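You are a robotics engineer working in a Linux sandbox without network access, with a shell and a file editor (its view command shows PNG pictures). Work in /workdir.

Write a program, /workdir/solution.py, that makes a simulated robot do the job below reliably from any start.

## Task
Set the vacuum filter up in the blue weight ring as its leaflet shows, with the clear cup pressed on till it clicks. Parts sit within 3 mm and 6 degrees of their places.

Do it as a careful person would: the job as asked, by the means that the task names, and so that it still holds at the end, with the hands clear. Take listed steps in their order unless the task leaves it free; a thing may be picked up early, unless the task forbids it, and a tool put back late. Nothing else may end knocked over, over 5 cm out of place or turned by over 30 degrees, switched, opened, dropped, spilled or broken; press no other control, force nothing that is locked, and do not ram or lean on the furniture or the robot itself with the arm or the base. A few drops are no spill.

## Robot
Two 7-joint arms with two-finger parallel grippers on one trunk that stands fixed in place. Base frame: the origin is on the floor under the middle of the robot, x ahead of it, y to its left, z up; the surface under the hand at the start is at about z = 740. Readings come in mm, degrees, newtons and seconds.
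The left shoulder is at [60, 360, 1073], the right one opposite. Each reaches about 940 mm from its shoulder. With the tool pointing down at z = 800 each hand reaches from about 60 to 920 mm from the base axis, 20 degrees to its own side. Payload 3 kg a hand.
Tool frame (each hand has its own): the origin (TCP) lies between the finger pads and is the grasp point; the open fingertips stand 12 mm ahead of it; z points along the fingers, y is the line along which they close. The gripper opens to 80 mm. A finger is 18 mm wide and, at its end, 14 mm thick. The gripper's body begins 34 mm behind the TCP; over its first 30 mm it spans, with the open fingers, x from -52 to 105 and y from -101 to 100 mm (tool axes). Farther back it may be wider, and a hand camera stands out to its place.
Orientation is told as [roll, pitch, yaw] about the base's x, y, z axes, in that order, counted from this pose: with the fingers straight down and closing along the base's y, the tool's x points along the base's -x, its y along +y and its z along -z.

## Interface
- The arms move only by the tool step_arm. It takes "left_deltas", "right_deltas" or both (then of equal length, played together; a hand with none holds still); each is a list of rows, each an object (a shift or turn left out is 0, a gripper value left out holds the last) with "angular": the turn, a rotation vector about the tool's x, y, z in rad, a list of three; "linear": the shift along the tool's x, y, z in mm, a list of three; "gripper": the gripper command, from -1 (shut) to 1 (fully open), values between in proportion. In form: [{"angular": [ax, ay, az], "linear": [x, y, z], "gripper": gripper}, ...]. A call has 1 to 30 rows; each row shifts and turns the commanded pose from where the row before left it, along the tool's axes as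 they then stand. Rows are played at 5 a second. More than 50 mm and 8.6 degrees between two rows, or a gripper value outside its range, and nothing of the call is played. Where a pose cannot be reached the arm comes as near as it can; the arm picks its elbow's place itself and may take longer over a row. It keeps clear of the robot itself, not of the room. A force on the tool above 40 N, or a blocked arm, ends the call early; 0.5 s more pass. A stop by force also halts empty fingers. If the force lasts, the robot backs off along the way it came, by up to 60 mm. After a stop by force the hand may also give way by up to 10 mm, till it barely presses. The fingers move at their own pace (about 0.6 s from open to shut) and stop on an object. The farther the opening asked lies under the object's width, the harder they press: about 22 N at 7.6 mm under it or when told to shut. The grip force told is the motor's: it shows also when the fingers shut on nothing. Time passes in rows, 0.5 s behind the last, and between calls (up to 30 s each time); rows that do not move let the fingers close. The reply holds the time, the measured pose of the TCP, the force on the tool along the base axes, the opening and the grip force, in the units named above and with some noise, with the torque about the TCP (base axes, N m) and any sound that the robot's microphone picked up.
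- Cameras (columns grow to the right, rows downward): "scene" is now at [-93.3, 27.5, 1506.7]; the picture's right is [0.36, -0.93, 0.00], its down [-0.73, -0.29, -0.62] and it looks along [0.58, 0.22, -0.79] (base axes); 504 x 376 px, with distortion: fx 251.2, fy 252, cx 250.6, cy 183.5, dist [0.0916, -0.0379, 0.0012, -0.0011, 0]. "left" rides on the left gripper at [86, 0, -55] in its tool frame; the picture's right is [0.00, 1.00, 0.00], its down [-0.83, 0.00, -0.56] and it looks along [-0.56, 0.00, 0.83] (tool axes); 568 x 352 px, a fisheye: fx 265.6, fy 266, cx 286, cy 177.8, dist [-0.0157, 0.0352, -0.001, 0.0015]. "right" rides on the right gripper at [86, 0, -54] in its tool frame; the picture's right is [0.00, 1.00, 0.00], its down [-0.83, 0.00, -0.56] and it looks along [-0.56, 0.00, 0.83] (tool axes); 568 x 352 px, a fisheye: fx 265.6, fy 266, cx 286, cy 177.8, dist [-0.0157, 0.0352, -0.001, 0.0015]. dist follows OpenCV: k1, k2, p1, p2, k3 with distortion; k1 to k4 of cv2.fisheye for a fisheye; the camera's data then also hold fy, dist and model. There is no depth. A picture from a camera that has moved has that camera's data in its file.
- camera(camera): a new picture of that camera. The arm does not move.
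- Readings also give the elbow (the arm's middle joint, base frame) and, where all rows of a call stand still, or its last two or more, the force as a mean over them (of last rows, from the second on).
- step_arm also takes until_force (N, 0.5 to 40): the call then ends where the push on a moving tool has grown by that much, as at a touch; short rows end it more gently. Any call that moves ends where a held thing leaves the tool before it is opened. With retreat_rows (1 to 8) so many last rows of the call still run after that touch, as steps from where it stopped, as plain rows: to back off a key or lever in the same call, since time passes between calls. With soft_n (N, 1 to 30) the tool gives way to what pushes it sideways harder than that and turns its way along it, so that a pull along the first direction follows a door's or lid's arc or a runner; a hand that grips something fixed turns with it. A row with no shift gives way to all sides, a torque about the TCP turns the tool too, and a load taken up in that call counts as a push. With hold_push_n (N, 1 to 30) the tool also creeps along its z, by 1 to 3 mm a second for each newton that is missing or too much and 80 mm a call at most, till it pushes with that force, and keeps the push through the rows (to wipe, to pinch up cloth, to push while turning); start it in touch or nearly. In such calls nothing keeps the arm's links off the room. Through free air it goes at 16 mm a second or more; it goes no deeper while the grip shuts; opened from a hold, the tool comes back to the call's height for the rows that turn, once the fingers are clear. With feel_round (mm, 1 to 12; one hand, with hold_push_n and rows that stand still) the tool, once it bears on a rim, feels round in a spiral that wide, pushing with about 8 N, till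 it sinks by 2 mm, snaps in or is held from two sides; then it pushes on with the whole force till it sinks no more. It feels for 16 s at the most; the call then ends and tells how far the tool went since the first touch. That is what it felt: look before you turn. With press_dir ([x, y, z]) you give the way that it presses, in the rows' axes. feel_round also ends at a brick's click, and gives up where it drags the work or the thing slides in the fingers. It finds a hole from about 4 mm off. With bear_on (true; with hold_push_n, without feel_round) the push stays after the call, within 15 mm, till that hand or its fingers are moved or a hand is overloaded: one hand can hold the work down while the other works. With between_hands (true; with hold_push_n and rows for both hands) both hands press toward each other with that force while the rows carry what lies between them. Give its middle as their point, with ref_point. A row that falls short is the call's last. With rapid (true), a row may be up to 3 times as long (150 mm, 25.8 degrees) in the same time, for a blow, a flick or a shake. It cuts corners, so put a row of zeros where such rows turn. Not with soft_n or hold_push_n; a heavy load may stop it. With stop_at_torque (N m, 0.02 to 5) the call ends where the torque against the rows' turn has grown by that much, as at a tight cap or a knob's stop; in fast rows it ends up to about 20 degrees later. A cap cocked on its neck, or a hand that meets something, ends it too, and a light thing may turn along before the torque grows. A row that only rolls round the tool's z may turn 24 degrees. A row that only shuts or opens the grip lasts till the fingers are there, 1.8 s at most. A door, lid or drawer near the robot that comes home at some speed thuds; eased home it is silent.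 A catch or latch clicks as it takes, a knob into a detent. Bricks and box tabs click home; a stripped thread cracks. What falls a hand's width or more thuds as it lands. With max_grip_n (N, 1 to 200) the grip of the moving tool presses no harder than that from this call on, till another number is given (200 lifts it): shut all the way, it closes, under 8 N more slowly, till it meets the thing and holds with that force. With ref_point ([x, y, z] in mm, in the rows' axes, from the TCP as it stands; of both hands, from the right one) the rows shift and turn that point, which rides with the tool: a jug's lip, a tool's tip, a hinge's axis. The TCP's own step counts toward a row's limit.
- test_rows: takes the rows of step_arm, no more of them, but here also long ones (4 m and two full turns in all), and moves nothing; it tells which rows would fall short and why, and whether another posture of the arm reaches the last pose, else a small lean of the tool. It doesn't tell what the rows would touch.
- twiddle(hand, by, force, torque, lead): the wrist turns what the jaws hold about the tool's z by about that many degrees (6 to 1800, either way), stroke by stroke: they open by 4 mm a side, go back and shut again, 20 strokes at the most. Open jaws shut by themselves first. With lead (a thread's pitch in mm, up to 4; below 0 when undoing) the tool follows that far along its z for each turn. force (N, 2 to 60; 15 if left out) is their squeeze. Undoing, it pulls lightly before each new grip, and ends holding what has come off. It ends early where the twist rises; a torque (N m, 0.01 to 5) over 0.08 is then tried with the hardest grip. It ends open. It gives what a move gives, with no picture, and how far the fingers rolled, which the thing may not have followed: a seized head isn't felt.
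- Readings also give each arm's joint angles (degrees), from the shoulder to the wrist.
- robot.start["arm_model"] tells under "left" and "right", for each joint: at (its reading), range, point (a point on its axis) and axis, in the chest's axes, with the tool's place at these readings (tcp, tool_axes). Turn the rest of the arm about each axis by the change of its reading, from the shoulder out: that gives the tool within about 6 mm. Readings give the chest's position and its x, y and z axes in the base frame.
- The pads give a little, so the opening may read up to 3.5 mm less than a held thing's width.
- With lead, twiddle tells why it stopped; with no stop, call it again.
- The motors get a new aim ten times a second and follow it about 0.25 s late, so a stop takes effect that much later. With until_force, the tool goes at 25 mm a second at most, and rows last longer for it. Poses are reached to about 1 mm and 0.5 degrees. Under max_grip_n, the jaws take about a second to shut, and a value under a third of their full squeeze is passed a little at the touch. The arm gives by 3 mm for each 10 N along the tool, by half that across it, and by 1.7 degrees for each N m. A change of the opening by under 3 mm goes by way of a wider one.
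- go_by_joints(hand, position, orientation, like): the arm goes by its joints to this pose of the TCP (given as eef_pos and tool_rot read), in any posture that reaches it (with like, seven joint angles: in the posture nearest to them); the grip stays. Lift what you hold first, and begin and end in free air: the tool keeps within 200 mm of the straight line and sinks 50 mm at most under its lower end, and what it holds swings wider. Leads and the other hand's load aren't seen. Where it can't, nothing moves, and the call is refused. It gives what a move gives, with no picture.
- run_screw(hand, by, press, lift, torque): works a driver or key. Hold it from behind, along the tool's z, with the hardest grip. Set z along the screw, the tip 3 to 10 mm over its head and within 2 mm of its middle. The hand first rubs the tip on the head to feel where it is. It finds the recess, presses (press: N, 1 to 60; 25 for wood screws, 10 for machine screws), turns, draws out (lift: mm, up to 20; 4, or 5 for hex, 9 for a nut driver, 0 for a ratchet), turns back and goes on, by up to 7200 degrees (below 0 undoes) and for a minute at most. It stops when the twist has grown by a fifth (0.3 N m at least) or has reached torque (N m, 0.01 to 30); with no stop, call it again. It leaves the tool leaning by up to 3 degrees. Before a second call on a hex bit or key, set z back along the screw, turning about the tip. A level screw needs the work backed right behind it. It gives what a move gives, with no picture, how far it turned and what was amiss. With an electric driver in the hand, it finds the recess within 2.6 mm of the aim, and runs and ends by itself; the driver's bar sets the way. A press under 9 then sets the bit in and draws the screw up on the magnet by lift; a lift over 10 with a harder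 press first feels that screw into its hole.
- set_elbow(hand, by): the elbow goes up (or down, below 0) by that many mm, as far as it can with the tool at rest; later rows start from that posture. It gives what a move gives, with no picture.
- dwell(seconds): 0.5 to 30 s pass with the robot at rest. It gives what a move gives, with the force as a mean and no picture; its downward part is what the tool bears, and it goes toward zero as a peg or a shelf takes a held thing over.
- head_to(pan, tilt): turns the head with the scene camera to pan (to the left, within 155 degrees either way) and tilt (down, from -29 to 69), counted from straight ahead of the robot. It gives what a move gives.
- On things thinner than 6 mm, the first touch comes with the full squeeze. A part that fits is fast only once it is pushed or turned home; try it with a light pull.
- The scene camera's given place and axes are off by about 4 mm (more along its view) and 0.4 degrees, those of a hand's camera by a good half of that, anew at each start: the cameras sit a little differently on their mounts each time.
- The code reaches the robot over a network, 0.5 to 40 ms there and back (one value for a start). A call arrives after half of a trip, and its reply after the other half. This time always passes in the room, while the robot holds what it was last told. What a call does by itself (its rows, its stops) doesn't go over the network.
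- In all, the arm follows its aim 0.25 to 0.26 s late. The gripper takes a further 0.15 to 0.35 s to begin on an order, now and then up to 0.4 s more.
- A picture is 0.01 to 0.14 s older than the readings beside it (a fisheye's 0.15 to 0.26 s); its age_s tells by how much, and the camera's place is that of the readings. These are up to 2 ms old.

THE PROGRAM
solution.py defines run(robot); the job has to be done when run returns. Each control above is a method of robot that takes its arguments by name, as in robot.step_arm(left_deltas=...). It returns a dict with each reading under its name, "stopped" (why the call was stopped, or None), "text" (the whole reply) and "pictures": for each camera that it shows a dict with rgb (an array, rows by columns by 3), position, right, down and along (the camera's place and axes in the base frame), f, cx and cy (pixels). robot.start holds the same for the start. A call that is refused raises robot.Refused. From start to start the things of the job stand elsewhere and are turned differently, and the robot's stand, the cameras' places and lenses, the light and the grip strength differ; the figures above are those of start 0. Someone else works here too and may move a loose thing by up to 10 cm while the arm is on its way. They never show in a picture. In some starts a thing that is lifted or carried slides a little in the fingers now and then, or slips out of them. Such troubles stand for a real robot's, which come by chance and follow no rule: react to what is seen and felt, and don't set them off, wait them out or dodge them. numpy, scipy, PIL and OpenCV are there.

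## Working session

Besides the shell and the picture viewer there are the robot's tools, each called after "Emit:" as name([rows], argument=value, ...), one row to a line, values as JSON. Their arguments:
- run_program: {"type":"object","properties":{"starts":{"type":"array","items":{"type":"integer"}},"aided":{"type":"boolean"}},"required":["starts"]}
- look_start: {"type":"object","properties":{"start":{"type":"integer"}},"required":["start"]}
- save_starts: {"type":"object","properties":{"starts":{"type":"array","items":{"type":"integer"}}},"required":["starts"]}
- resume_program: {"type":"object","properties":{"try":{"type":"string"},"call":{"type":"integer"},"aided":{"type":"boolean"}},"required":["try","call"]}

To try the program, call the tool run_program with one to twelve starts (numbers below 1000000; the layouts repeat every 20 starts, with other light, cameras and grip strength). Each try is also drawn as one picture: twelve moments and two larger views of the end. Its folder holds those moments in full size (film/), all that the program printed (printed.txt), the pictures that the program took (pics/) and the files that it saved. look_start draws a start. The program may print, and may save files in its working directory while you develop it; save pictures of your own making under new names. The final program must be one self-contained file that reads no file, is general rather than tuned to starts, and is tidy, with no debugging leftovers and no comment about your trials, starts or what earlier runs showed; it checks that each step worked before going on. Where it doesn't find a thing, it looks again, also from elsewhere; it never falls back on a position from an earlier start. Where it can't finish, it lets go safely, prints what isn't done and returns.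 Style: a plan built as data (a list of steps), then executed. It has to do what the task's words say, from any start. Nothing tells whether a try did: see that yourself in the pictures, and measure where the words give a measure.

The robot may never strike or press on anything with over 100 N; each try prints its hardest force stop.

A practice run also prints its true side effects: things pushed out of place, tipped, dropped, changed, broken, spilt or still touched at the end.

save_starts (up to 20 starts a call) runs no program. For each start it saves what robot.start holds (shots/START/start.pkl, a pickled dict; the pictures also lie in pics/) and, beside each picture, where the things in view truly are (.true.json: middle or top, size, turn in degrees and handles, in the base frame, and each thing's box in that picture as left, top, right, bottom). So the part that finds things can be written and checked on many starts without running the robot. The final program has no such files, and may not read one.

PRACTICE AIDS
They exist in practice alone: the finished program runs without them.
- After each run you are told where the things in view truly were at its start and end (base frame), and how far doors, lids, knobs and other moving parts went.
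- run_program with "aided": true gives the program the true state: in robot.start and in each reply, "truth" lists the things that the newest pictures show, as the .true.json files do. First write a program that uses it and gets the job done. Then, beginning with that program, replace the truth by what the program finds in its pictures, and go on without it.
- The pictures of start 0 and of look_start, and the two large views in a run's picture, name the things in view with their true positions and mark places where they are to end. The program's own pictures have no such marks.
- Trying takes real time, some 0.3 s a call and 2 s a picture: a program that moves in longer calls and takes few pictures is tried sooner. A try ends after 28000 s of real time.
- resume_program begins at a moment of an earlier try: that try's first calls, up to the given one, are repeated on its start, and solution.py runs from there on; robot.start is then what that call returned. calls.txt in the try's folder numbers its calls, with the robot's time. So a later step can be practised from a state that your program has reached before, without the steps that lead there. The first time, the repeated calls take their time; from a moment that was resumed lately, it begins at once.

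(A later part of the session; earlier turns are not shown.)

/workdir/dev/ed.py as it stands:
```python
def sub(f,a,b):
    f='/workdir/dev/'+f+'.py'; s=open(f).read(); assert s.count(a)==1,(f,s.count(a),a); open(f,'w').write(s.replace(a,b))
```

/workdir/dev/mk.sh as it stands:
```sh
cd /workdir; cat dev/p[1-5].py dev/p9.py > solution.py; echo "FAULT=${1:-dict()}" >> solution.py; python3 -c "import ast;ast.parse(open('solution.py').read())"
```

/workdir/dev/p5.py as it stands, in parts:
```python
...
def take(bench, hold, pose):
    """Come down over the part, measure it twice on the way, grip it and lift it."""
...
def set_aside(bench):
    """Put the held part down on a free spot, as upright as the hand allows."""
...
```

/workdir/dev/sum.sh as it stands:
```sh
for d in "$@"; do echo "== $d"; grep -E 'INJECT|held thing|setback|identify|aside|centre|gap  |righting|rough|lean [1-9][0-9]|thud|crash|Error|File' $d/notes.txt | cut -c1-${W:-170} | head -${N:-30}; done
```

Emit:
run_program(starts=[67,55], aided=true)

```text
start 67: the program ran to its end; ended at 825 s after 445 calls; force stops 0; side effects: none; picture: runs/028_start67/film.png
truly, at the start (base frame, mm): flask weight ring middle [609.0, 42.0, 753.0], turned -10.0 degrees; side-arm flask middle [744.0, 168.0, 792.0], turned 81.0 degrees; rubber bung middle [483.0, 148.0, 751.0], turned 13.0 degrees; funnel base middle [635.0, -128.0, 776.0], turned -92.0 degrees; sieve plate middle [557.0, -126.0, 792.0], turned -92.0 degrees; filter disc middle [482.0, -124.0, 793.0], turned -92.0 degrees; funnel lid middle [539.0, 278.0, 753.0], turned 12.0 degrees; funnel cup middle [594.0, 174.0, 774.0], turned -34.0 degrees; funnel stand middle [557.0, -126.0, 765.0], turned -92.0 degrees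; tails jar middle [570.0, -225.0, 761.0], turned -90.0 degrees; exhaust poppet middle [576.0, 380.0, 757.0], turned -90.0 degrees; shipping label middle [665.0, -350.0, 815.0], turned -90.0 degrees; pump vane middle [625.0, 380.0, 771.0], turned -90.0 degrees; main jar middle [540.0, -305.0, 761.0], turned -90.0 degrees; pump vane middle [672.0, 380.0, 771.0], turned -90.0 degrees; exhaust cap middle [480.0, 510.0, 755.0], turned -90.0 degrees
truly, at the end (base frame, mm): flask weight ring middle [609.0, 42.0, 753.0], turned -10.0 degrees; side-arm flask middle [610.0, 44.0, 800.0], turned 71.0 degrees; rubber bung middle [609.0, 42.0, 849.0], turned -94.0 degrees; funnel base middle [610.0, 42.0, 861.0], turned -92.0 degrees; sieve plate middle [611.0, 41.0, 886.0], turned -44.0 degrees; filter disc middle [610.0, 42.0, 891.0], turned -82.0 degrees; funnel lid middle [609.0, 41.0, 956.0], turned -48.0 degrees; funnel cup middle [610.0, 42.0, 916.0], turned -23.0 degrees; exhaust cap middle [480.0, 510.0, 755.0], turned -90.0 degrees; brown carton left bottom flap middle [478.0, -545.0, 748.0], turned to 0.0 degrees (shut 90.0, open 0.0); inlet strainer middle [480.0, 590.0, 752.0], turned -90.0 degrees; brown carton front bottom flap middle [474.0, -575.0, 742.0], turned to 0.0 degrees (shut 90.0, open 0.0); drive coupling middle [545.0, 490.0, 750.0], turned -90.0 degrees; brass thumb nut middle [545.0, 555.0, 748.0], turned -90.0 degrees; cold pack middle [455.0, -340.0, 751.0], turned -90.0 degrees; heads jar middle [540.0, -385.0, 761.0], turned -90.0 degrees
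truly, parts that move: brown carton left bottom flap turns from 90 (shut) to 0 (open) degrees: 0 at the start, 0 to 0 on the way, 0 at the end; brown carton front bottom flap turns from 90 (shut) to 0 (open) degrees: 0 at the start, 0 to 0 on the way, 0 at the end; brown carton left wall turns from 90 (shut) to 0 (open) degrees: 2 at the start, 2 to 2 on the way, 2 at the end; brown carton back bottom flap turns from 90 (shut) to 0 (open) degrees: 0 at the start, 0 to 0 on the way, 0 at the end
Setback: the left hand has lost what it held
Setback: the left hand has lost what it held
The vacuum filter is set up.

start 55: the program ran to its end; ended at 2130 s after 877 calls; force stops 0; side effects: vf cone on the floor; picture: runs/028_start55/film.png
truly, at the start (base frame, mm): flask weight ring middle [372.0, 24.0, 753.0], turned 88.0 degrees; side-arm flask middle [537.0, 244.0, 792.0], turned -87.0 degrees; rubber bung middle [607.0, -58.0, 751.0], turned -176.0 degrees; funnel base middle [510.0, -132.0, 776.0], turned -91.0 degrees; sieve plate middle [432.0, -130.0, 792.0], turned -91.0 degrees; filter disc middle [357.0, -129.0, 793.0], turned -91.0 degrees; funnel lid middle [399.0, 145.0, 753.0], turned 48.0 degrees; funnel cup middle [524.0, 36.0, 774.0], turned -22.0 degrees; shipping label middle [515.0, -350.0, 815.0], turned -90.0 degrees; label feeder middle [541.0, -350.0, 777.0], turned -90.0 degrees; pump vane middle [475.0, 380.0, 771.0], turned -90.0 degrees; pump vane middle [522.0, 380.0, 771.0], turned -90.0 degrees; slotted rotor middle [574.0, 380.0, 782.0], turned -90.0 degrees; exhaust poppet middle [426.0, 380.0, 757.0], turned -90.0 degrees; rotor stand middle [500.0, 380.0, 753.0], turned -90.0 degrees; tails jar middle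 [420.0, -225.0, 761.0], turned -90.0 degrees
truly, at the end (base frame, mm): flask weight ring middle [372.0, 24.0, 753.0], turned 88.0 degrees; side-arm flask middle [371.0, 22.0, 800.0], turned -107.0 degrees; funnel base middle [510.0, -132.0, 776.0], turned -91.0 degrees; sieve plate middle [432.0, -130.0, 792.0], turned -91.0 degrees; filter disc middle [357.0, -129.0, 793.0], turned -91.0 degrees; funnel lid middle [399.0, 145.0, 753.0], turned 48.0 degrees; funnel cup middle [563.0, 120.0, 774.0], turned -22.0 degrees; exhaust cap middle [330.0, 510.0, 755.0], turned -90.0 degrees; drive coupling middle [395.0, 490.0, 750.0], turned -90.0 degrees; shipping label middle [515.0, -350.0, 815.0], turned -90.0 degrees; brown carton left wall middle [415.0, -545.0, 748.0], turned to 2.0 degrees (shut 90.0, open 0.0); brass thumb nut middle [395.0, 555.0, 748.0], turned -90.0 degrees; brown carton left bottom flap middle [328.0, -545.0, 748.0], turned to 0.0 degrees (shut 90.0, open 0.0); heads jar middle [390.0, -385.0, 761.0], turned -90.0 degrees; inlet strainer middle [332.0, 589.0, 752.0], turned -91.0 degrees; exhaust poppet middle [426.0, 380.0, 757.0], turned -90.0 degrees
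truly, parts that move: brown carton left wall turns from 90 (shut) to 0 (open) degrees: 2 at the start, 2 to 2 on the way, 2 at the end; brown carton left bottom flap turns from 90 (shut) to 0 (open) degrees: 0 at the start, 0 to 0 on the way, 0 at the end; brown carton front bottom flap turns from 90 (shut) to 0 (open) degrees: 0 at the start, 0 to 0 on the way, 0 at the end; brown carton left top flap turns from 90 (shut) to 0 (open) degrees: 0 at the start, 0 to 0 on the way, 0 at the end; brown carton front top flap turns from 90 (shut) to 0 (open) degrees: 0 at the start, 0 to 0 on the way, 0 at the end
Setback: the right hand has lost what it held
Setback: the right hand has lost what it held
Setback: the right hand has met something
Setback: the left arm does not get to [483. 235. 798.]
Setback: the left hand has lost what it held
Setback: the bung is not to be found
Setback: the bung is not to be found
Setback: the bung is not to be found
Not in place: bung, funnel base, sieve, filter disc, cup, lid
```

```bash
cd /workdir && sh dev/sum.sh runs/027_start60 runs/028_*
```

```text
== runs/027_start60
  88 v17  grasp    bung        direct_holds left cost 4.6 [ 0. 10. 10.] lean 10 35.5
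   INJECT drop bung [427.6, 355.0, 896.4] ['heard: thud']
   [call 105 t 174] [] the held thing left the tool [427.6, 355.0, 896.4] [380.4, -500.7, 1081.0]
 105 v19  setback              the left hand has lost what it held
 145 v27  identify bung        sup 0.93/299 foot [429.9 354.1 740. ] tilt 0.0 err [-0.1  0.1  0.5] ttilt 0 at [430. 355.] share 0.99
 146 v27  grasp    bung        direct_holds left cost 4.7 [ 0. 10. 30.] lean 10 35.5
   INJECT drop lid [413.3, 188.0, 998.2] ['heard: thud']
   [call 344 t 553] [] the held thing left the tool [379.8, 501.9, 1081.3] [413.3, 188.0, 998.3]
 344 v51  setback              the right hand has lost what it held
 385 v59  identify lid         sup 0.97/454 foot [397.2 193.5 740. ] tilt 0.0 err [0.2 0.5 0.6] ttilt 0 at [398.8 193.3] share 1.00
== runs/028_start55
  90 v17  grasp    bung        direct_holds right cost 11.6 [ 0. 20.  0.] lean 20 35.5
   INJECT drop bung [441.6, 12.0, 895.7] ['heard: thud']
   [call 109 t 180] [] the held thing left the tool [381.1, 500.6, 1081.2] [441.6, 12.0, 895.7]
 109 v19  setback              the right hand has lost what it held
 150 v27  identify bung        sup 0.96/265 foot [487.1  -4.9 768.9] tilt 151.9 err [-0.  -0.3  0.7] ttilt 152 at [492.8   1.5] share 0.99
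 151 v27  aside    cup         to make room 3.650074703556902
 163 v29  aside    cup         [564.6 120.1 791.5] tilt 0 [ 0. 10. -0.] 6.8862405622685054
   [call 164 t 303] [] stopped in row 3 (right hand): the held thing left the tool; the comma [381.1, 500.6, 1081.2] [525.3, 36.2, 840.4]
 164 v29  setback              the right hand has lost what it held
 203 v37  identify cup         sup 0.74/935 foot [533.   38.7 740. ] tilt 0.0 err [-0.  -0.3  0.2] ttilt 0 at [534.9  38.6] share 0.86
 207 v37  aside    cup         to make room 3.583032116258698
 223 v39  aside    cup         [564.5 119.7 792.1] tilt 0 [  0.  10. -20.] 6.048876653456653
 255 v45  identify cup         sup 0.67/946 foot [563.1 120.7 740. ] tilt 0.0 err [0.1 0.7 0.2] ttilt 0 at [564.3 120.4] share 0.86
 259 v45  grasp    bung        rough_holds right cost 197.6 [  0.  15. 150.] lean 149 35.4
 271 v47  setback              the right hand has met something
 312 v55  identify bung        sup 0.96/250 foot [493.3   3.1 763. ] tilt 180.0 err [0.3 0.1 0.5] ttilt 180 at [492.5   2.2] share 0.99
 316 v55  grasp    bung        righting_holds left cost 137.5 [   0.   10. -170.] lean 170 19.5
 328 v57  aside    bung        [480.6 232.8 776.1] tilt 130 [   0.   60. -140.] 145.20432938297049
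 360 v63  identify bung        sup 0.88/254 foot [503.7 251.5 763. ] tilt 180.0 err [0.7 0.5 0.5] ttilt 180 at [502.5 252.5] share 0.99
 361 v63  grasp    bung        righting_holds left cost 116.8 [  0.  30. -60.] lean 150 19.5
 377 v65  aside    bung        [482.7 234.6 773.9] tilt 130 [ -0. -20.  40.] 136.64183922669426
 409 v71  identify bung        sup 0.87/255 foot [504.  249.4 763. ] tilt 180.0 err [0.  0.4 0.5] ttilt 180 at [503.1 250.5] share 0.99
 410 v71  grasp    bung        righting_holds left cost 120.5 [  0.  30. -90.] lean 150 19.5
 424 v73  aside    bung        [482.8 234.8 775.1] tilt 130 [  0. -20.  40.] 135.47731486127495
 456 v79  identify bung        sup 0.84/253 foot [501.9 252.3 763. ] tilt 180.0 err [-0.1  0.3  0.5] ttilt 180 at [500.2 253.5] share 0.99
 457 v79  grasp    bung        righting_holds left cost 122.1 [   0.   40. -140.] lean 140 19.5
 474 v81  aside    bung        [483.1 235.  773.3] tilt 120 [  0. -20.  40.] 132.4419913859273
 481 v81  setback              the left arm does not get to [483. 235. 798.]
   [call 486 t 1028] ['heard: thud'] stopped in row 13 (left hand): the held thing left the tool; the comma [382.7, 500.2, 1082.2] [380.5, -499.2, 1081.1]
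 486 v81  setback              the left hand has lost what it held
== runs/028_start67
   INJECT drop bung [588.2, 61.7, 896.3] []
   [call 100 t 166] [] the held thing left the tool [588.2, 61.7, 896.3] [380.0, -499.9, 1080.3]
 100 v19  setback              the left hand has lost what it held
 126 v24  identify bung        sup 0.18/318 foot [588.8  69.6 876.7] tilt 140.8 err [115.5 -98.  116.8] ttilt 180 at [609.1  41.9] share 0.00
 152 v30  identify bung        sup 0.99/259 foot [467.  164.5 763. ] tilt 180.0 err [0.  0.5 0.5] ttilt 180 at [470.8 161.7] share 0.99
 156 v30  grasp    bung        righting_holds right cost 108.5 [ -0. -20.  50.] lean 160 19.5
 171 v32  aside    bung        [481.5 127.4 768.4] tilt 110 [  0.  50. 140.] 122.32087172085028
 203 v38  identify bung        sup 0.85/305 foot [468.6 131.  748.2] tilt 60.0 err [-0.  -0.3 -0.1] ttilt 59 at [481.1 124.7] share 0.99
 204 v38  grasp    bung        righting_holds right cost 53.2 [  0.  10. 147.] lean 70 35.5
 233 v42  grasp    funnel base direct_holds right cost 5.0 [ 0. 10. 20.] lean 10 58.5
   INJECT drop lid [538.0, 278.2, 997.5] ['heard: thud']
   [call 368 t 682] [] the held thing left the tool [537.9, 278.2, 997.5] [381.7, -500.3, 1080.9]
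 368 v60  setback              the left hand has lost what it held
 407 v68  identify lid         sup 0.94/491 foot [541.7 278.1 740. ] tilt 0.0 err [-0.3  0.1  0.6] ttilt 0 at [542.9 277.9] share 1.00
 408 v68  grasp    lid         direct_holds left cost 8.5 [  0. -10.  90.] lean 10 15
```

```bash
cd /workdir/dev && python3 - <<'E'
from ed import sub
sub('p1',"    rights: float = 180         # let go at up to this tilt, it settles at the first of them\n","    tips: tuple = ()            # the tilts at which it tips over from each of these to the next\n")
sub('p1',"self.tilts[0] if tilt <= self.rights else min(self.tilts[1:], key=lambda rest: abs(rest - tilt))","self.tilts[np.searchsorted(self.tips, tilt)]")
sub('p1',"rights=33","tips=(33, 96)")
sub('p1',"rights=26","tips=(26, 80, 111)")
sub('p1',"rights=85, rest=6, stem=30,\n            sure","tips=(92, 118),\n            rest=6, stem=30, sure")
sub('p1',"rights=38","tips=(38, 140)")
sub('p1',"rights=70","tips=(80, 160)")
sub('p5',"""            take(bench, *option[4:])
            set_aside(bench)
""","""            bench.astray.add(part)
            take(bench, *option[4:])
            set_aside(bench)
""")
E
sh mk.sh "dict(drop={'funnel base':1,'cup':1},where=(0.0,0.9),seed=2)"
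```

```text
(no output)
```

Emit:
run_program(starts=[44,46,49,52], aided=true)

```text
start 44: the program ran to its end; ended at 1756 s after 768 calls; force stops 0; side effects: none; picture: runs/029_start44/film.png
truly, at the start (base frame, mm): flask weight ring middle [316.0, 45.0, 753.0], turned -24.0 degrees; side-arm flask middle [486.0, 38.0, 792.0], turned 51.0 degrees; rubber bung middle [286.0, -118.0, 751.0], turned -86.0 degrees; funnel base middle [585.0, -111.0, 776.0], turned -84.0 degrees; sieve plate middle [508.0, -119.0, 792.0], turned -84.0 degrees; filter disc middle [433.0, -128.0, 793.0], turned -84.0 degrees; funnel lid middle [360.0, 211.0, 753.0], turned 94.0 degrees; funnel cup middle [619.0, 93.0, 774.0], turned 44.0 degrees; slotted rotor middle [574.0, 330.0, 782.0], turned -90.0 degrees; pump vane middle [522.0, 330.0, 771.0], turned -90.0 degrees; pump vane middle [475.0, 330.0, 771.0], turned -90.0 degrees; rotor stand middle [500.0, 330.0, 753.0], turned -90.0 degrees; funnel stand middle [508.0, -119.0, 765.0], turned -84.0 degrees; exhaust poppet middle [426.0, 330.0, 757.0], turned -90.0 degrees; tails jar middle [420.0, -275.0, 761.0], turned -90.0 degrees; shipping label middle [515.0, -400.0, 815.0], turned -90.0 degrees
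truly, at the end (base frame, mm): flask weight ring middle [316.0, 45.0, 753.0], turned -24.0 degrees; side-arm flask middle [318.0, 48.0, 800.0], turned 61.0 degrees; rubber bung middle [317.0, 45.0, 849.0], turned -66.0 degrees; funnel base middle [378.0, 84.0, 758.0], turned 35.0 degrees; sieve plate middle [508.0, -119.0, 792.0], turned -84.0 degrees; filter disc middle [433.0, -128.0, 793.0], turned -84.0 degrees; funnel lid middle [298.0, -179.0, 753.0], turned 114.0 degrees; funnel cup middle [619.0, 93.0, 774.0], turned 44.0 degrees; shipping label middle [515.0, -400.0, 815.0], turned -90.0 degrees; heads jar middle [390.0, -435.0, 761.0], turned -90.0 degrees; exhaust cap middle [330.0, 460.0, 755.0], turned -90.0 degrees; brass thumb nut middle [395.0, 505.0, 748.0], turned -90.0 degrees; inlet strainer middle [330.0, 540.0, 752.0], turned -90.0 degrees; drive coupling middle [395.0, 440.0, 750.0], turned -90.0 degrees; brass thumb nut middle [395.0, 565.0, 748.0], turned -90.0 degrees; brown carton left wall middle [415.0, -595.0, 748.0], turned to 2.0 degrees (shut 90.0, open 0.0)
truly, parts that move: brown carton left wall turns from 90 (shut) to 0 (open) degrees: 2 at the start, 2 to 2 on the way, 2 at the end; brown carton left bottom flap turns from 90 (shut) to 0 (open) degrees: 0 at the start, 0 to 0 on the way, 0 at the end; brown carton front bottom flap turns from 90 (shut) to 0 (open) degrees: 0 at the start, 0 to 0 on the way, 0 at the end; brown carton left top flap turns from 90 (shut) to 0 (open) degrees: 0 at the start, 0 to 0 on the way, 0 at the end; brown carton front top flap turns from 90 (shut) to 0 (open) degrees: 0 at the start, 0 to 0 on the way, 0 at the end
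Setback: the right hand has lost what it held
Setback: the funnel base is not to be found
Setback: no hand gets at the funnel base
Setback: no hand gets at the funnel base
Setback: no hand gets at the funnel base
Not in place: funnel base, sieve, filter disc, cup, lid

start 46: the program ran to its end; ended at 1208 s after 605 calls; force stops 0; side effects: none; picture: runs/029_start46/film.png
truly, at the start (base frame, mm): flask weight ring middle [615.0, -116.0, 753.0], turned -98.0 degrees; side-arm flask middle [491.0, -196.0, 792.0], turned 82.0 degrees; rubber bung middle [735.0, -180.0, 751.0], turned 161.0 degrees; funnel base middle [753.0, -292.0, 776.0], turned -96.0 degrees; sieve plate middle [676.0, -284.0, 792.0], turned -96.0 degrees; filter disc middle [601.0, -275.0, 793.0], turned -96.0 degrees; funnel lid middle [533.0, 54.0, 753.0], turned -136.0 degrees; funnel cup middle [747.0, -18.0, 774.0], turned -97.0 degrees; pump vane middle [625.0, 230.0, 771.0], turned -90.0 degrees; exhaust poppet middle [576.0, 230.0, 757.0], turned -90.0 degrees; pump vane middle [672.0, 230.0, 771.0], turned -90.0 degrees; rotor stand middle [650.0, 230.0, 753.0], turned -90.0 degrees; slotted rotor middle [724.0, 230.0, 782.0], turned -90.0 degrees; tails jar middle [570.0, -375.0, 761.0], turned -90.0 degrees; drive coupling middle [545.0, 340.0, 750.0], turned -90.0 degrees; exhaust cap middle [480.0, 360.0, 755.0], turned -90.0 degrees
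truly, at the end (base frame, mm): flask weight ring middle [615.0, -116.0, 753.0], turned -98.0 degrees; side-arm flask middle [615.0, -113.0, 800.0], turned 81.0 degrees; rubber bung middle [615.0, -115.0, 849.0], turned 110.0 degrees; funnel base middle [615.0, -114.0, 861.0], turned -58.0 degrees; filter disc middle [615.0, -115.0, 891.0], turned -36.0 degrees; funnel lid middle [615.0, -115.0, 956.0], turned -145.0 degrees; funnel cup middle [615.0, -114.0, 916.0], turned 61.0 degrees; cold pack middle [455.0, -490.0, 751.0], turned -90.0 degrees; inlet strainer middle [480.0, 440.0, 752.0], turned -90.0 degrees; heads jar middle [540.0, -535.0, 761.0], turned -90.0 degrees; main jar middle [540.0, -455.0, 761.0], turned -90.0 degrees; exhaust cap middle [480.0, 360.0, 755.0], turned -90.0 degrees; brass thumb nut middle [545.0, 465.0, 748.0], turned -90.0 degrees; stator cover middle [520.0, 580.0, 750.0], turned -90.0 degrees; brass thumb nut middle [545.0, 405.0, 748.0], turned -90.0 degrees; shipping label middle [665.0, -500.0, 815.0], turned -90.0 degrees
truly, parts that move: brown carton left bottom flap turns from 90 (shut) to 0 (open) degrees: 0 at the start, 0 to 0 on the way, 0 at the end; brown carton front bottom flap turns from 90 (shut) to 0 (open) degrees: 0 at the start, 0 to 0 on the way, 0 at the end; brown carton left wall turns from 90 (shut) to 0 (open) degrees: 2 at the start, 2 to 2 on the way, 2 at the end
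Setback: the right hand has lost what it held
Setback: the funnel base is not to be found
Setback: the right hand has lost what it held
The vacuum filter is set up.

start 49: the program ran to its end; ended at 658 s after 396 calls; force stops 0; side effects: none; picture: runs/029_start49/film.png
truly, at the start (base frame, mm): flask weight ring middle [570.0, 90.0, 753.0], turned -101.0 degrees; side-arm flask middle [731.0, 105.0, 792.0], turned -130.0 degrees; rubber bung middle [384.0, 270.0, 751.0], turned 166.0 degrees; funnel base middle [591.0, -61.0, 776.0], turned -61.0 degrees; sieve plate middle [523.0, -99.0, 792.0], turned -61.0 degrees; filter disc middle [457.0, -135.0, 793.0], turned -61.0 degrees; funnel lid middle [474.0, 259.0, 753.0], turned 150.0 degrees; funnel cup middle [441.0, 146.0, 774.0], turned -54.0 degrees; funnel stand middle [523.0, -99.0, 765.0], turned -61.0 degrees; tails jar middle [520.0, -225.0, 761.0], turned -90.0 degrees; pump vane middle [575.0, 380.0, 771.0], turned -90.0 degrees; pump vane middle [622.0, 380.0, 771.0], turned -90.0 degrees; exhaust poppet middle [526.0, 380.0, 757.0], turned -90.0 degrees; slotted rotor middle [674.0, 380.0, 782.0], turned -90.0 degrees; rotor stand middle [600.0, 380.0, 753.0], turned -90.0 degrees; main jar middle [490.0, -305.0, 761.0], turned -90.0 degrees
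truly, at the end (base frame, mm): flask weight ring middle [570.0, 90.0, 753.0], turned -101.0 degrees; side-arm flask middle [568.0, 88.0, 800.0], turned -130.0 degrees; rubber bung middle [570.0, 90.0, 849.0], turned 164.0 degrees; funnel base middle [571.0, 90.0, 861.0], turned -81.0 degrees; filter disc middle [571.0, 90.0, 891.0], turned -52.0 degrees; funnel lid middle [570.0, 90.0, 956.0], turned 116.0 degrees; funnel cup middle [571.0, 90.0, 916.0], turned -64.0 degrees; exhaust cap middle [430.0, 510.0, 755.0], turned -90.0 degrees; brown carton left bottom flap middle [428.0, -545.0, 748.0], turned to 0.0 degrees (shut 90.0, open 0.0); inlet strainer middle [430.0, 590.0, 752.0], turned -90.0 degrees; drive coupling middle [495.0, 490.0, 750.0], turned -90.0 degrees; brown carton front bottom flap middle [424.0, -575.0, 742.0], turned to 0.0 degrees (shut 90.0, open 0.0); brass thumb nut middle [495.0, 555.0, 748.0], turned -90.0 degrees; heads jar middle [490.0, -385.0, 761.0], turned -90.0 degrees; brown carton left wall middle [515.0, -545.0, 748.0], turned to 2.0 degrees (shut 90.0, open 0.0); cold pack middle [405.0, -340.0, 751.0], turned -90.0 degrees
truly, parts that move: brown carton left bottom flap turns from 90 (shut) to 0 (open) degrees: 0 at the start, 0 to 0 on the way, 0 at the end; brown carton front bottom flap turns from 90 (shut) to 0 (open) degrees: 0 at the start, 0 to 0 on the way, 0 at the end; brown carton left wall turns from 90 (shut) to 0 (open) degrees: 2 at the start, 2 to 2 on the way, 2 at the end
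Setback: the right hand has lost what it held
Setback: the left hand has lost what it held
The vacuum filter is set up.

start 52: the program ran to its end; ended at 670 s after 398 calls; force stops 0; side effects: none; picture: runs/029_start52/film.png
truly, at the start (base frame, mm): flask weight ring middle [522.0, 8.0, 753.0], turned 6.0 degrees; side-arm flask middle [579.0, 244.0, 792.0], turned 79.0 degrees; rubber bung middle [364.0, 50.0, 751.0], turned -91.0 degrees; funnel base middle [612.0, -135.0, 776.0], turned -87.0 degrees; sieve plate middle [534.0, -139.0, 792.0], turned -87.0 degrees; filter disc middle [459.0, -143.0, 793.0], turned -87.0 degrees; funnel lid middle [355.0, -22.0, 753.0], turned -147.0 degrees; funnel cup middle [429.0, 146.0, 774.0], turned 94.0 degrees; pump vane middle [525.0, 330.0, 771.0], turned -90.0 degrees; pump vane middle [572.0, 330.0, 771.0], turned -90.0 degrees; exhaust poppet middle [476.0, 330.0, 757.0], turned -90.0 degrees; tails jar middle [470.0, -275.0, 761.0], turned -90.0 degrees; rotor stand middle [550.0, 330.0, 753.0], turned -90.0 degrees; slotted rotor middle [624.0, 330.0, 782.0], turned -90.0 degrees; shipping label middle [565.0, -400.0, 815.0], turned -90.0 degrees; main jar middle [440.0, -355.0, 761.0], turned -90.0 degrees
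truly, at the end (base frame, mm): flask weight ring middle [522.0, 8.0, 753.0], turned 6.0 degrees; side-arm flask middle [523.0, 11.0, 800.0], turned 69.0 degrees; rubber bung middle [521.0, 8.0, 849.0], turned -112.0 degrees; funnel base middle [522.0, 8.0, 861.0], turned -87.0 degrees; filter disc middle [521.0, 7.0, 891.0], turned -45.0 degrees; funnel lid middle [521.0, 8.0, 956.0], turned -156.0 degrees; funnel cup middle [522.0, 8.0, 916.0], turned 82.0 degrees; exhaust cap middle [380.0, 460.0, 755.0], turned -90.0 degrees; inlet strainer middle [380.0, 540.0, 752.0], turned -90.0 degrees; heads jar middle [440.0, -435.0, 761.0], turned -90.0 degrees; brass thumb nut middle [445.0, 505.0, 748.0], turned -90.0 degrees; shipping label middle [565.0, -400.0, 815.0], turned -90.0 degrees; drive coupling middle [445.0, 440.0, 750.0], turned -90.0 degrees; brass thumb nut middle [445.0, 565.0, 748.0], turned -90.0 degrees; brown carton left bottom flap middle [378.0, -595.0, 748.0], turned to 0.0 degrees (shut 90.0, open 0.0); cold pack middle [355.0, -390.0, 751.0], turned -90.0 degrees
truly, parts that move: brown carton left bottom flap turns from 90 (shut) to 0 (open) degrees: 0 at the start, 0 to 0 on the way, 0 at the end; brown carton left wall turns from 90 (shut) to 0 (open) degrees: 2 at the start, 2 to 2 on the way, 2 at the end; brown carton front bottom flap turns from 90 (shut) to 0 (open) degrees: 0 at the start, 0 to 0 on the way, 0 at the end
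Setback: the right hand has lost what it held
Setback: the left hand has lost what it held
The vacuum filter is set up.
```

```bash
cd /workdir && N=22 sh dev/sum.sh runs/029_*
```

```text
== runs/029_start44
   INJECT drop funnel base [388.5, 24.3, 936.6] []
   [call 157 t 252] [] the held thing left the tool [380.7, 500.2, 1081.5] [388.5, 24.4, 936.6]
 157 v25  setback              the right hand has lost what it held
 201 v33  identify funnel base sup 0.61/607 foot [380.2  57.1 743.5] tilt 62.0 err [-0.2 -0.7 -0.5] ttilt 62 at [373.2 104.4] share 0.16
 202 v33  aside    lid         to make room 7.26955841376704
 217 v35  aside    lid         [494.1  15.4 766.8] tilt 0 [ 0. 10. 20.] 10.409131055157758
 252 v41  identify funnel base sup 0.64/611 foot [380.2  57.1 743.5] tilt 62.0 err [-0.1 -0.7 -0.5] ttilt 62 at [375.3 103.3] share 0.19
 278 v47  identify lid         sup 0.93/482 foot [492.5  14.5 740. ] tilt 0.0 err [-0.5  0.5  0.6] ttilt 0 at [493.1  14.7] share 1.00
 279 v47  aside    lid         to make room 6.018181433516827
 296 v49  aside    lid         [495.7  16.  766.9] tilt 0 [-0. 30. 20.] 9.381883884755192
 329 v55  identify funnel base sup 0.60/602 foot [379.9  56.8 743.5] tilt 62.0 err [-0.2 -1.  -0.5] ttilt 62 at [375.4 103.3] share 0.15
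 355 v61  identify lid         sup 0.95/478 foot [491.8  14.8 740. ] tilt 0.0 err [-0.2 -0.2  0.6] ttilt 0 at [492.3  16. ] share 1.00
 356 v61  aside    lid         to make room 6.103447090952261
 372 v63  aside    lid         [491.1  15.7 767.2] tilt 0 [  0.  20. 160.] 11.2650162556958
 407 v69  identify funnel base sup 0.61/607 foot [379.9  56.7 743.5] tilt 62.0 err [-0.2 -1.  -0.5] ttilt 62 at [375.3 103. ] share 0.16
 433 v75  identify lid         sup 0.93/482 foot [493.9  16.  740. ] tilt 0.0 err [-0.1  0.   0.6] ttilt 0 at [493.8  16. ] share 1.00
 437 v75  aside    lid         to make room 6.185031423534771
 454 v77  aside    lid         [492.5  12.1 766.6] tilt 0 [   0.   30. -100.] 11.310459702495642
 487 v83  identify funnel base sup 0.78/587 foot [378.3  57.1 743.5] tilt 62.0 err [-0.8 -0.7 -0.5] ttilt 62 at [375.3 103. ] share 0.31
 513 v89  identify lid         sup 0.95/503 foot [494.6  15.8 740. ] tilt 0.0 err [-0.4 -0.2  0.6] ttilt 0 at [494.7  15. ] share 1.00
 514 v89  aside    lid         to make room 6.777928073970102
 530 v91  aside    lid         [ 297.1 -181.4  766.7] tilt 0 [   0.   20. -120.] 12.61569800137921
== runs/029_start46
  97 v17  grasp    bung        direct_holds right cost 19.7 [  0.  20. 130.] lean 20 35.5
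   INJECT drop funnel base [654.7, -153.2, 935.1] ['heard: thud']
   [call 148 t 232] [] the held thing left the tool [375.9, 498.6, 1079.1] [654.7, -153.2, 935.1]
 148 v23  setback              the right hand has lost what it held
 191 v31  identify funnel base sup 0.65/756 foot [ 647.4 -144.1  766.7] tilt 1.6 err [0.  0.3 0.5] ttilt 2 at [ 653.8 -145.9] share 0.09
 205 v34  identify funnel base sup 0.20/599 foot [738.4 -18.8 819.7] tilt 86.0 err [118.3 116.   25.7] ttilt 2 at [741.3 -23.4] share 0.35
 249 v43  identify funnel base sup 0.10/674 foot [236.5 -32.5 785.7] tilt 111.0 err [-395.6  135.3  -20.9] ttilt 2 at [225.  -37.5] share 0.06
 261 v46  identify funnel base sup 0.11/713 foot [242.3 -13.4 785.7] tilt 111.0 err [-414.7  157.9  -20.9] ttilt 2 at [212.5  -2.5] share 0.00
 273 v49  identify funnel base sup 0.21/559 foot [822.2 127.2 785.7] tilt 111.0 err [201.7 268.  -20.9] ttilt 2 at [837.5 117.5] share 0.86
 285 v52  identify funnel base sup 0.35/650 foot [864.1 401.  802.6] tilt 124.6 err [191.6 546.1 -10.3] ttilt 2 at [815.  392.5] share 0.73
 285 v52  setback              the funnel base is not to be found
 328 v60  identify funnel base sup 0.74/796 foot [ 647.2 -143.7  766.3] tilt 1.8 err [-0.   0.7  0.1] ttilt 2 at [ 651.3 -140.9] share 0.27
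 329 v60  grasp    funnel base direct_holds right cost 14.8 [ -0.  20. -40.] lean 20 58.5
   INJECT drop cup [659.7, -83.6, 967.2] ['heard: thud']
   [call 434 t 872] [] the held thing left the tool [380.9, 501.7, 1079.6] [659.8, -83.7, 967.2]
 434 v74  setback              the right hand has lost what it held
 481 v82  identify cup         sup 0.63/908 foot [835.  -53.9 771.5] tilt 96.0 err [ 0.2  0.2 -0.1] ttilt 96 at [792.6 -26.1] share 0.93
 485 v82  grasp    cup         righting_holds left cost 15.9 [  0. -26. -32.] lean 70 48.5
 506 v84  aside    cup         [696.4  60.2 799.1] tilt 20 [-0. 50. 80.] 15.073934295653288
 540 v90  identify cup         sup 0.73/953 foot [699.4  79.1 740. ] tilt 0.0 err [0.4 0.1 0.2] ttilt 0 at [701.3  80.4] share 0.88
== runs/029_start49
  92 v17  grasp    bung        direct_holds left cost 6.0 [ -0.  10. -30.] lean 10 35.5
   INJECT drop funnel base [592.1, -61.0, 849.0] []
   [call 145 t 226] [] the held thing left the tool [380.5, 501.2, 1080.1] [592.1, -61.0, 849.1]
 145 v23  setback              the right hand has lost what it held
 184 v31  identify funnel base sup 0.74/883 foot [591.3 -62.1 746. ] tilt 0.0 err [ 0.3 -0.1 -0.2] ttilt 0 at [591.9 -61.4] share 0.52
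   INJECT drop cup [441.1, 145.3, 889.3] []
   [call 290 t 473] [] the held thing left the tool [441.0, 145.3, 889.3] [378.1, -497.6, 1082.0]
 290 v45  setback              the left hand has lost what it held
 330 v53  identify cup         sup 0.76/933 foot [441.5 145.6 740. ] tilt 0.0 err [-0.5  0.6  0.2] ttilt 0 at [443.6 145.3] share 0.86
== runs/029_start52
   INJECT drop funnel base [611.8, -135.2, 848.6] []
   [call 140 t 222] [] the held thing left the tool [381.6, 501.3, 1080.8] [611.8, -135.2, 848.6]
 140 v23  setback              the right hand has lost what it held
 179 v31  identify funnel base sup 0.75/869 foot [ 611.5 -134.7  746. ] tilt 0.0 err [ 0.5  0.3 -0.2] ttilt 0 at [ 612.1 -135.1] share 0.39
   INJECT drop cup [479.6, 79.4, 967.1] ['heard: thud']
   [call 287 t 472] [] the held thing left the tool [479.6, 79.4, 967.1] [378.1, -500.3, 1079.2]
 287 v45  setback              the left hand has lost what it held
 330 v53  identify cup         sup 0.64/1075 foot [456.1 123.1 771.5] tilt 96.0 err [ 0.4 -0.3 -0.1] ttilt 96 at [429.9 169.4] share 0.97
 331 v53  grasp    cup         righting_holds right cost 27.0 [  0.  26. 119.] lean 70 48.5
```

```bash
cd /workdir; ls; ls dev; wc -l dev/p[1-59].py; cat dev/mk.sh; cat dev/sum.sh
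```

```text
data
dev
out
pics
runs
shots
solution.py
start0
x.png
c1.py
c2.py
c3.py
c4.py
cam.py
data.py
drop.py
e1.py
e2.py
e3.py
e4.py
e5.py
e6.py
e7.py
ed.py
hs.py
lib0.py
lv.py
mk.sh
mon.py
mont.py
p1.py
p2.py
p3.py
p4.py
p5.py
p9.py
prof.py
shape.py
sum.sh
t1.py
t10.py
t11.py
t12.py
t13.py
t14.py
t15.py
t16.py
t17.py
t2.py
t3.py
t4.py
t5.py
t6.py
t7.py
t8.py
t9.py
tab.py
v0.py
v1
v2
vt.py
when.py
x.py
  319 dev/p1.py
  199 dev/p2.py
   63 dev/p3.py
  214 dev/p4.py
  708 dev/p5.py
   76 dev/p9.py
 1579 total
cd /workdir; cat dev/p[1-5].py dev/p9.py > solution.py; echo "FAULT=${1:-dict()}" >> solution.py; python3 -c "import ast;ast.parse(open('solution.py').read())"
for d in "$@"; do echo "== $d"; grep -E 'INJECT|held thing|setback|identify|aside|centre|gap  |righting|rough|lean [1-9][0-9]|thud|crash|Error|File' $d/notes.txt | cut -c1-${W:-170} | head -${N:-30}; done
```

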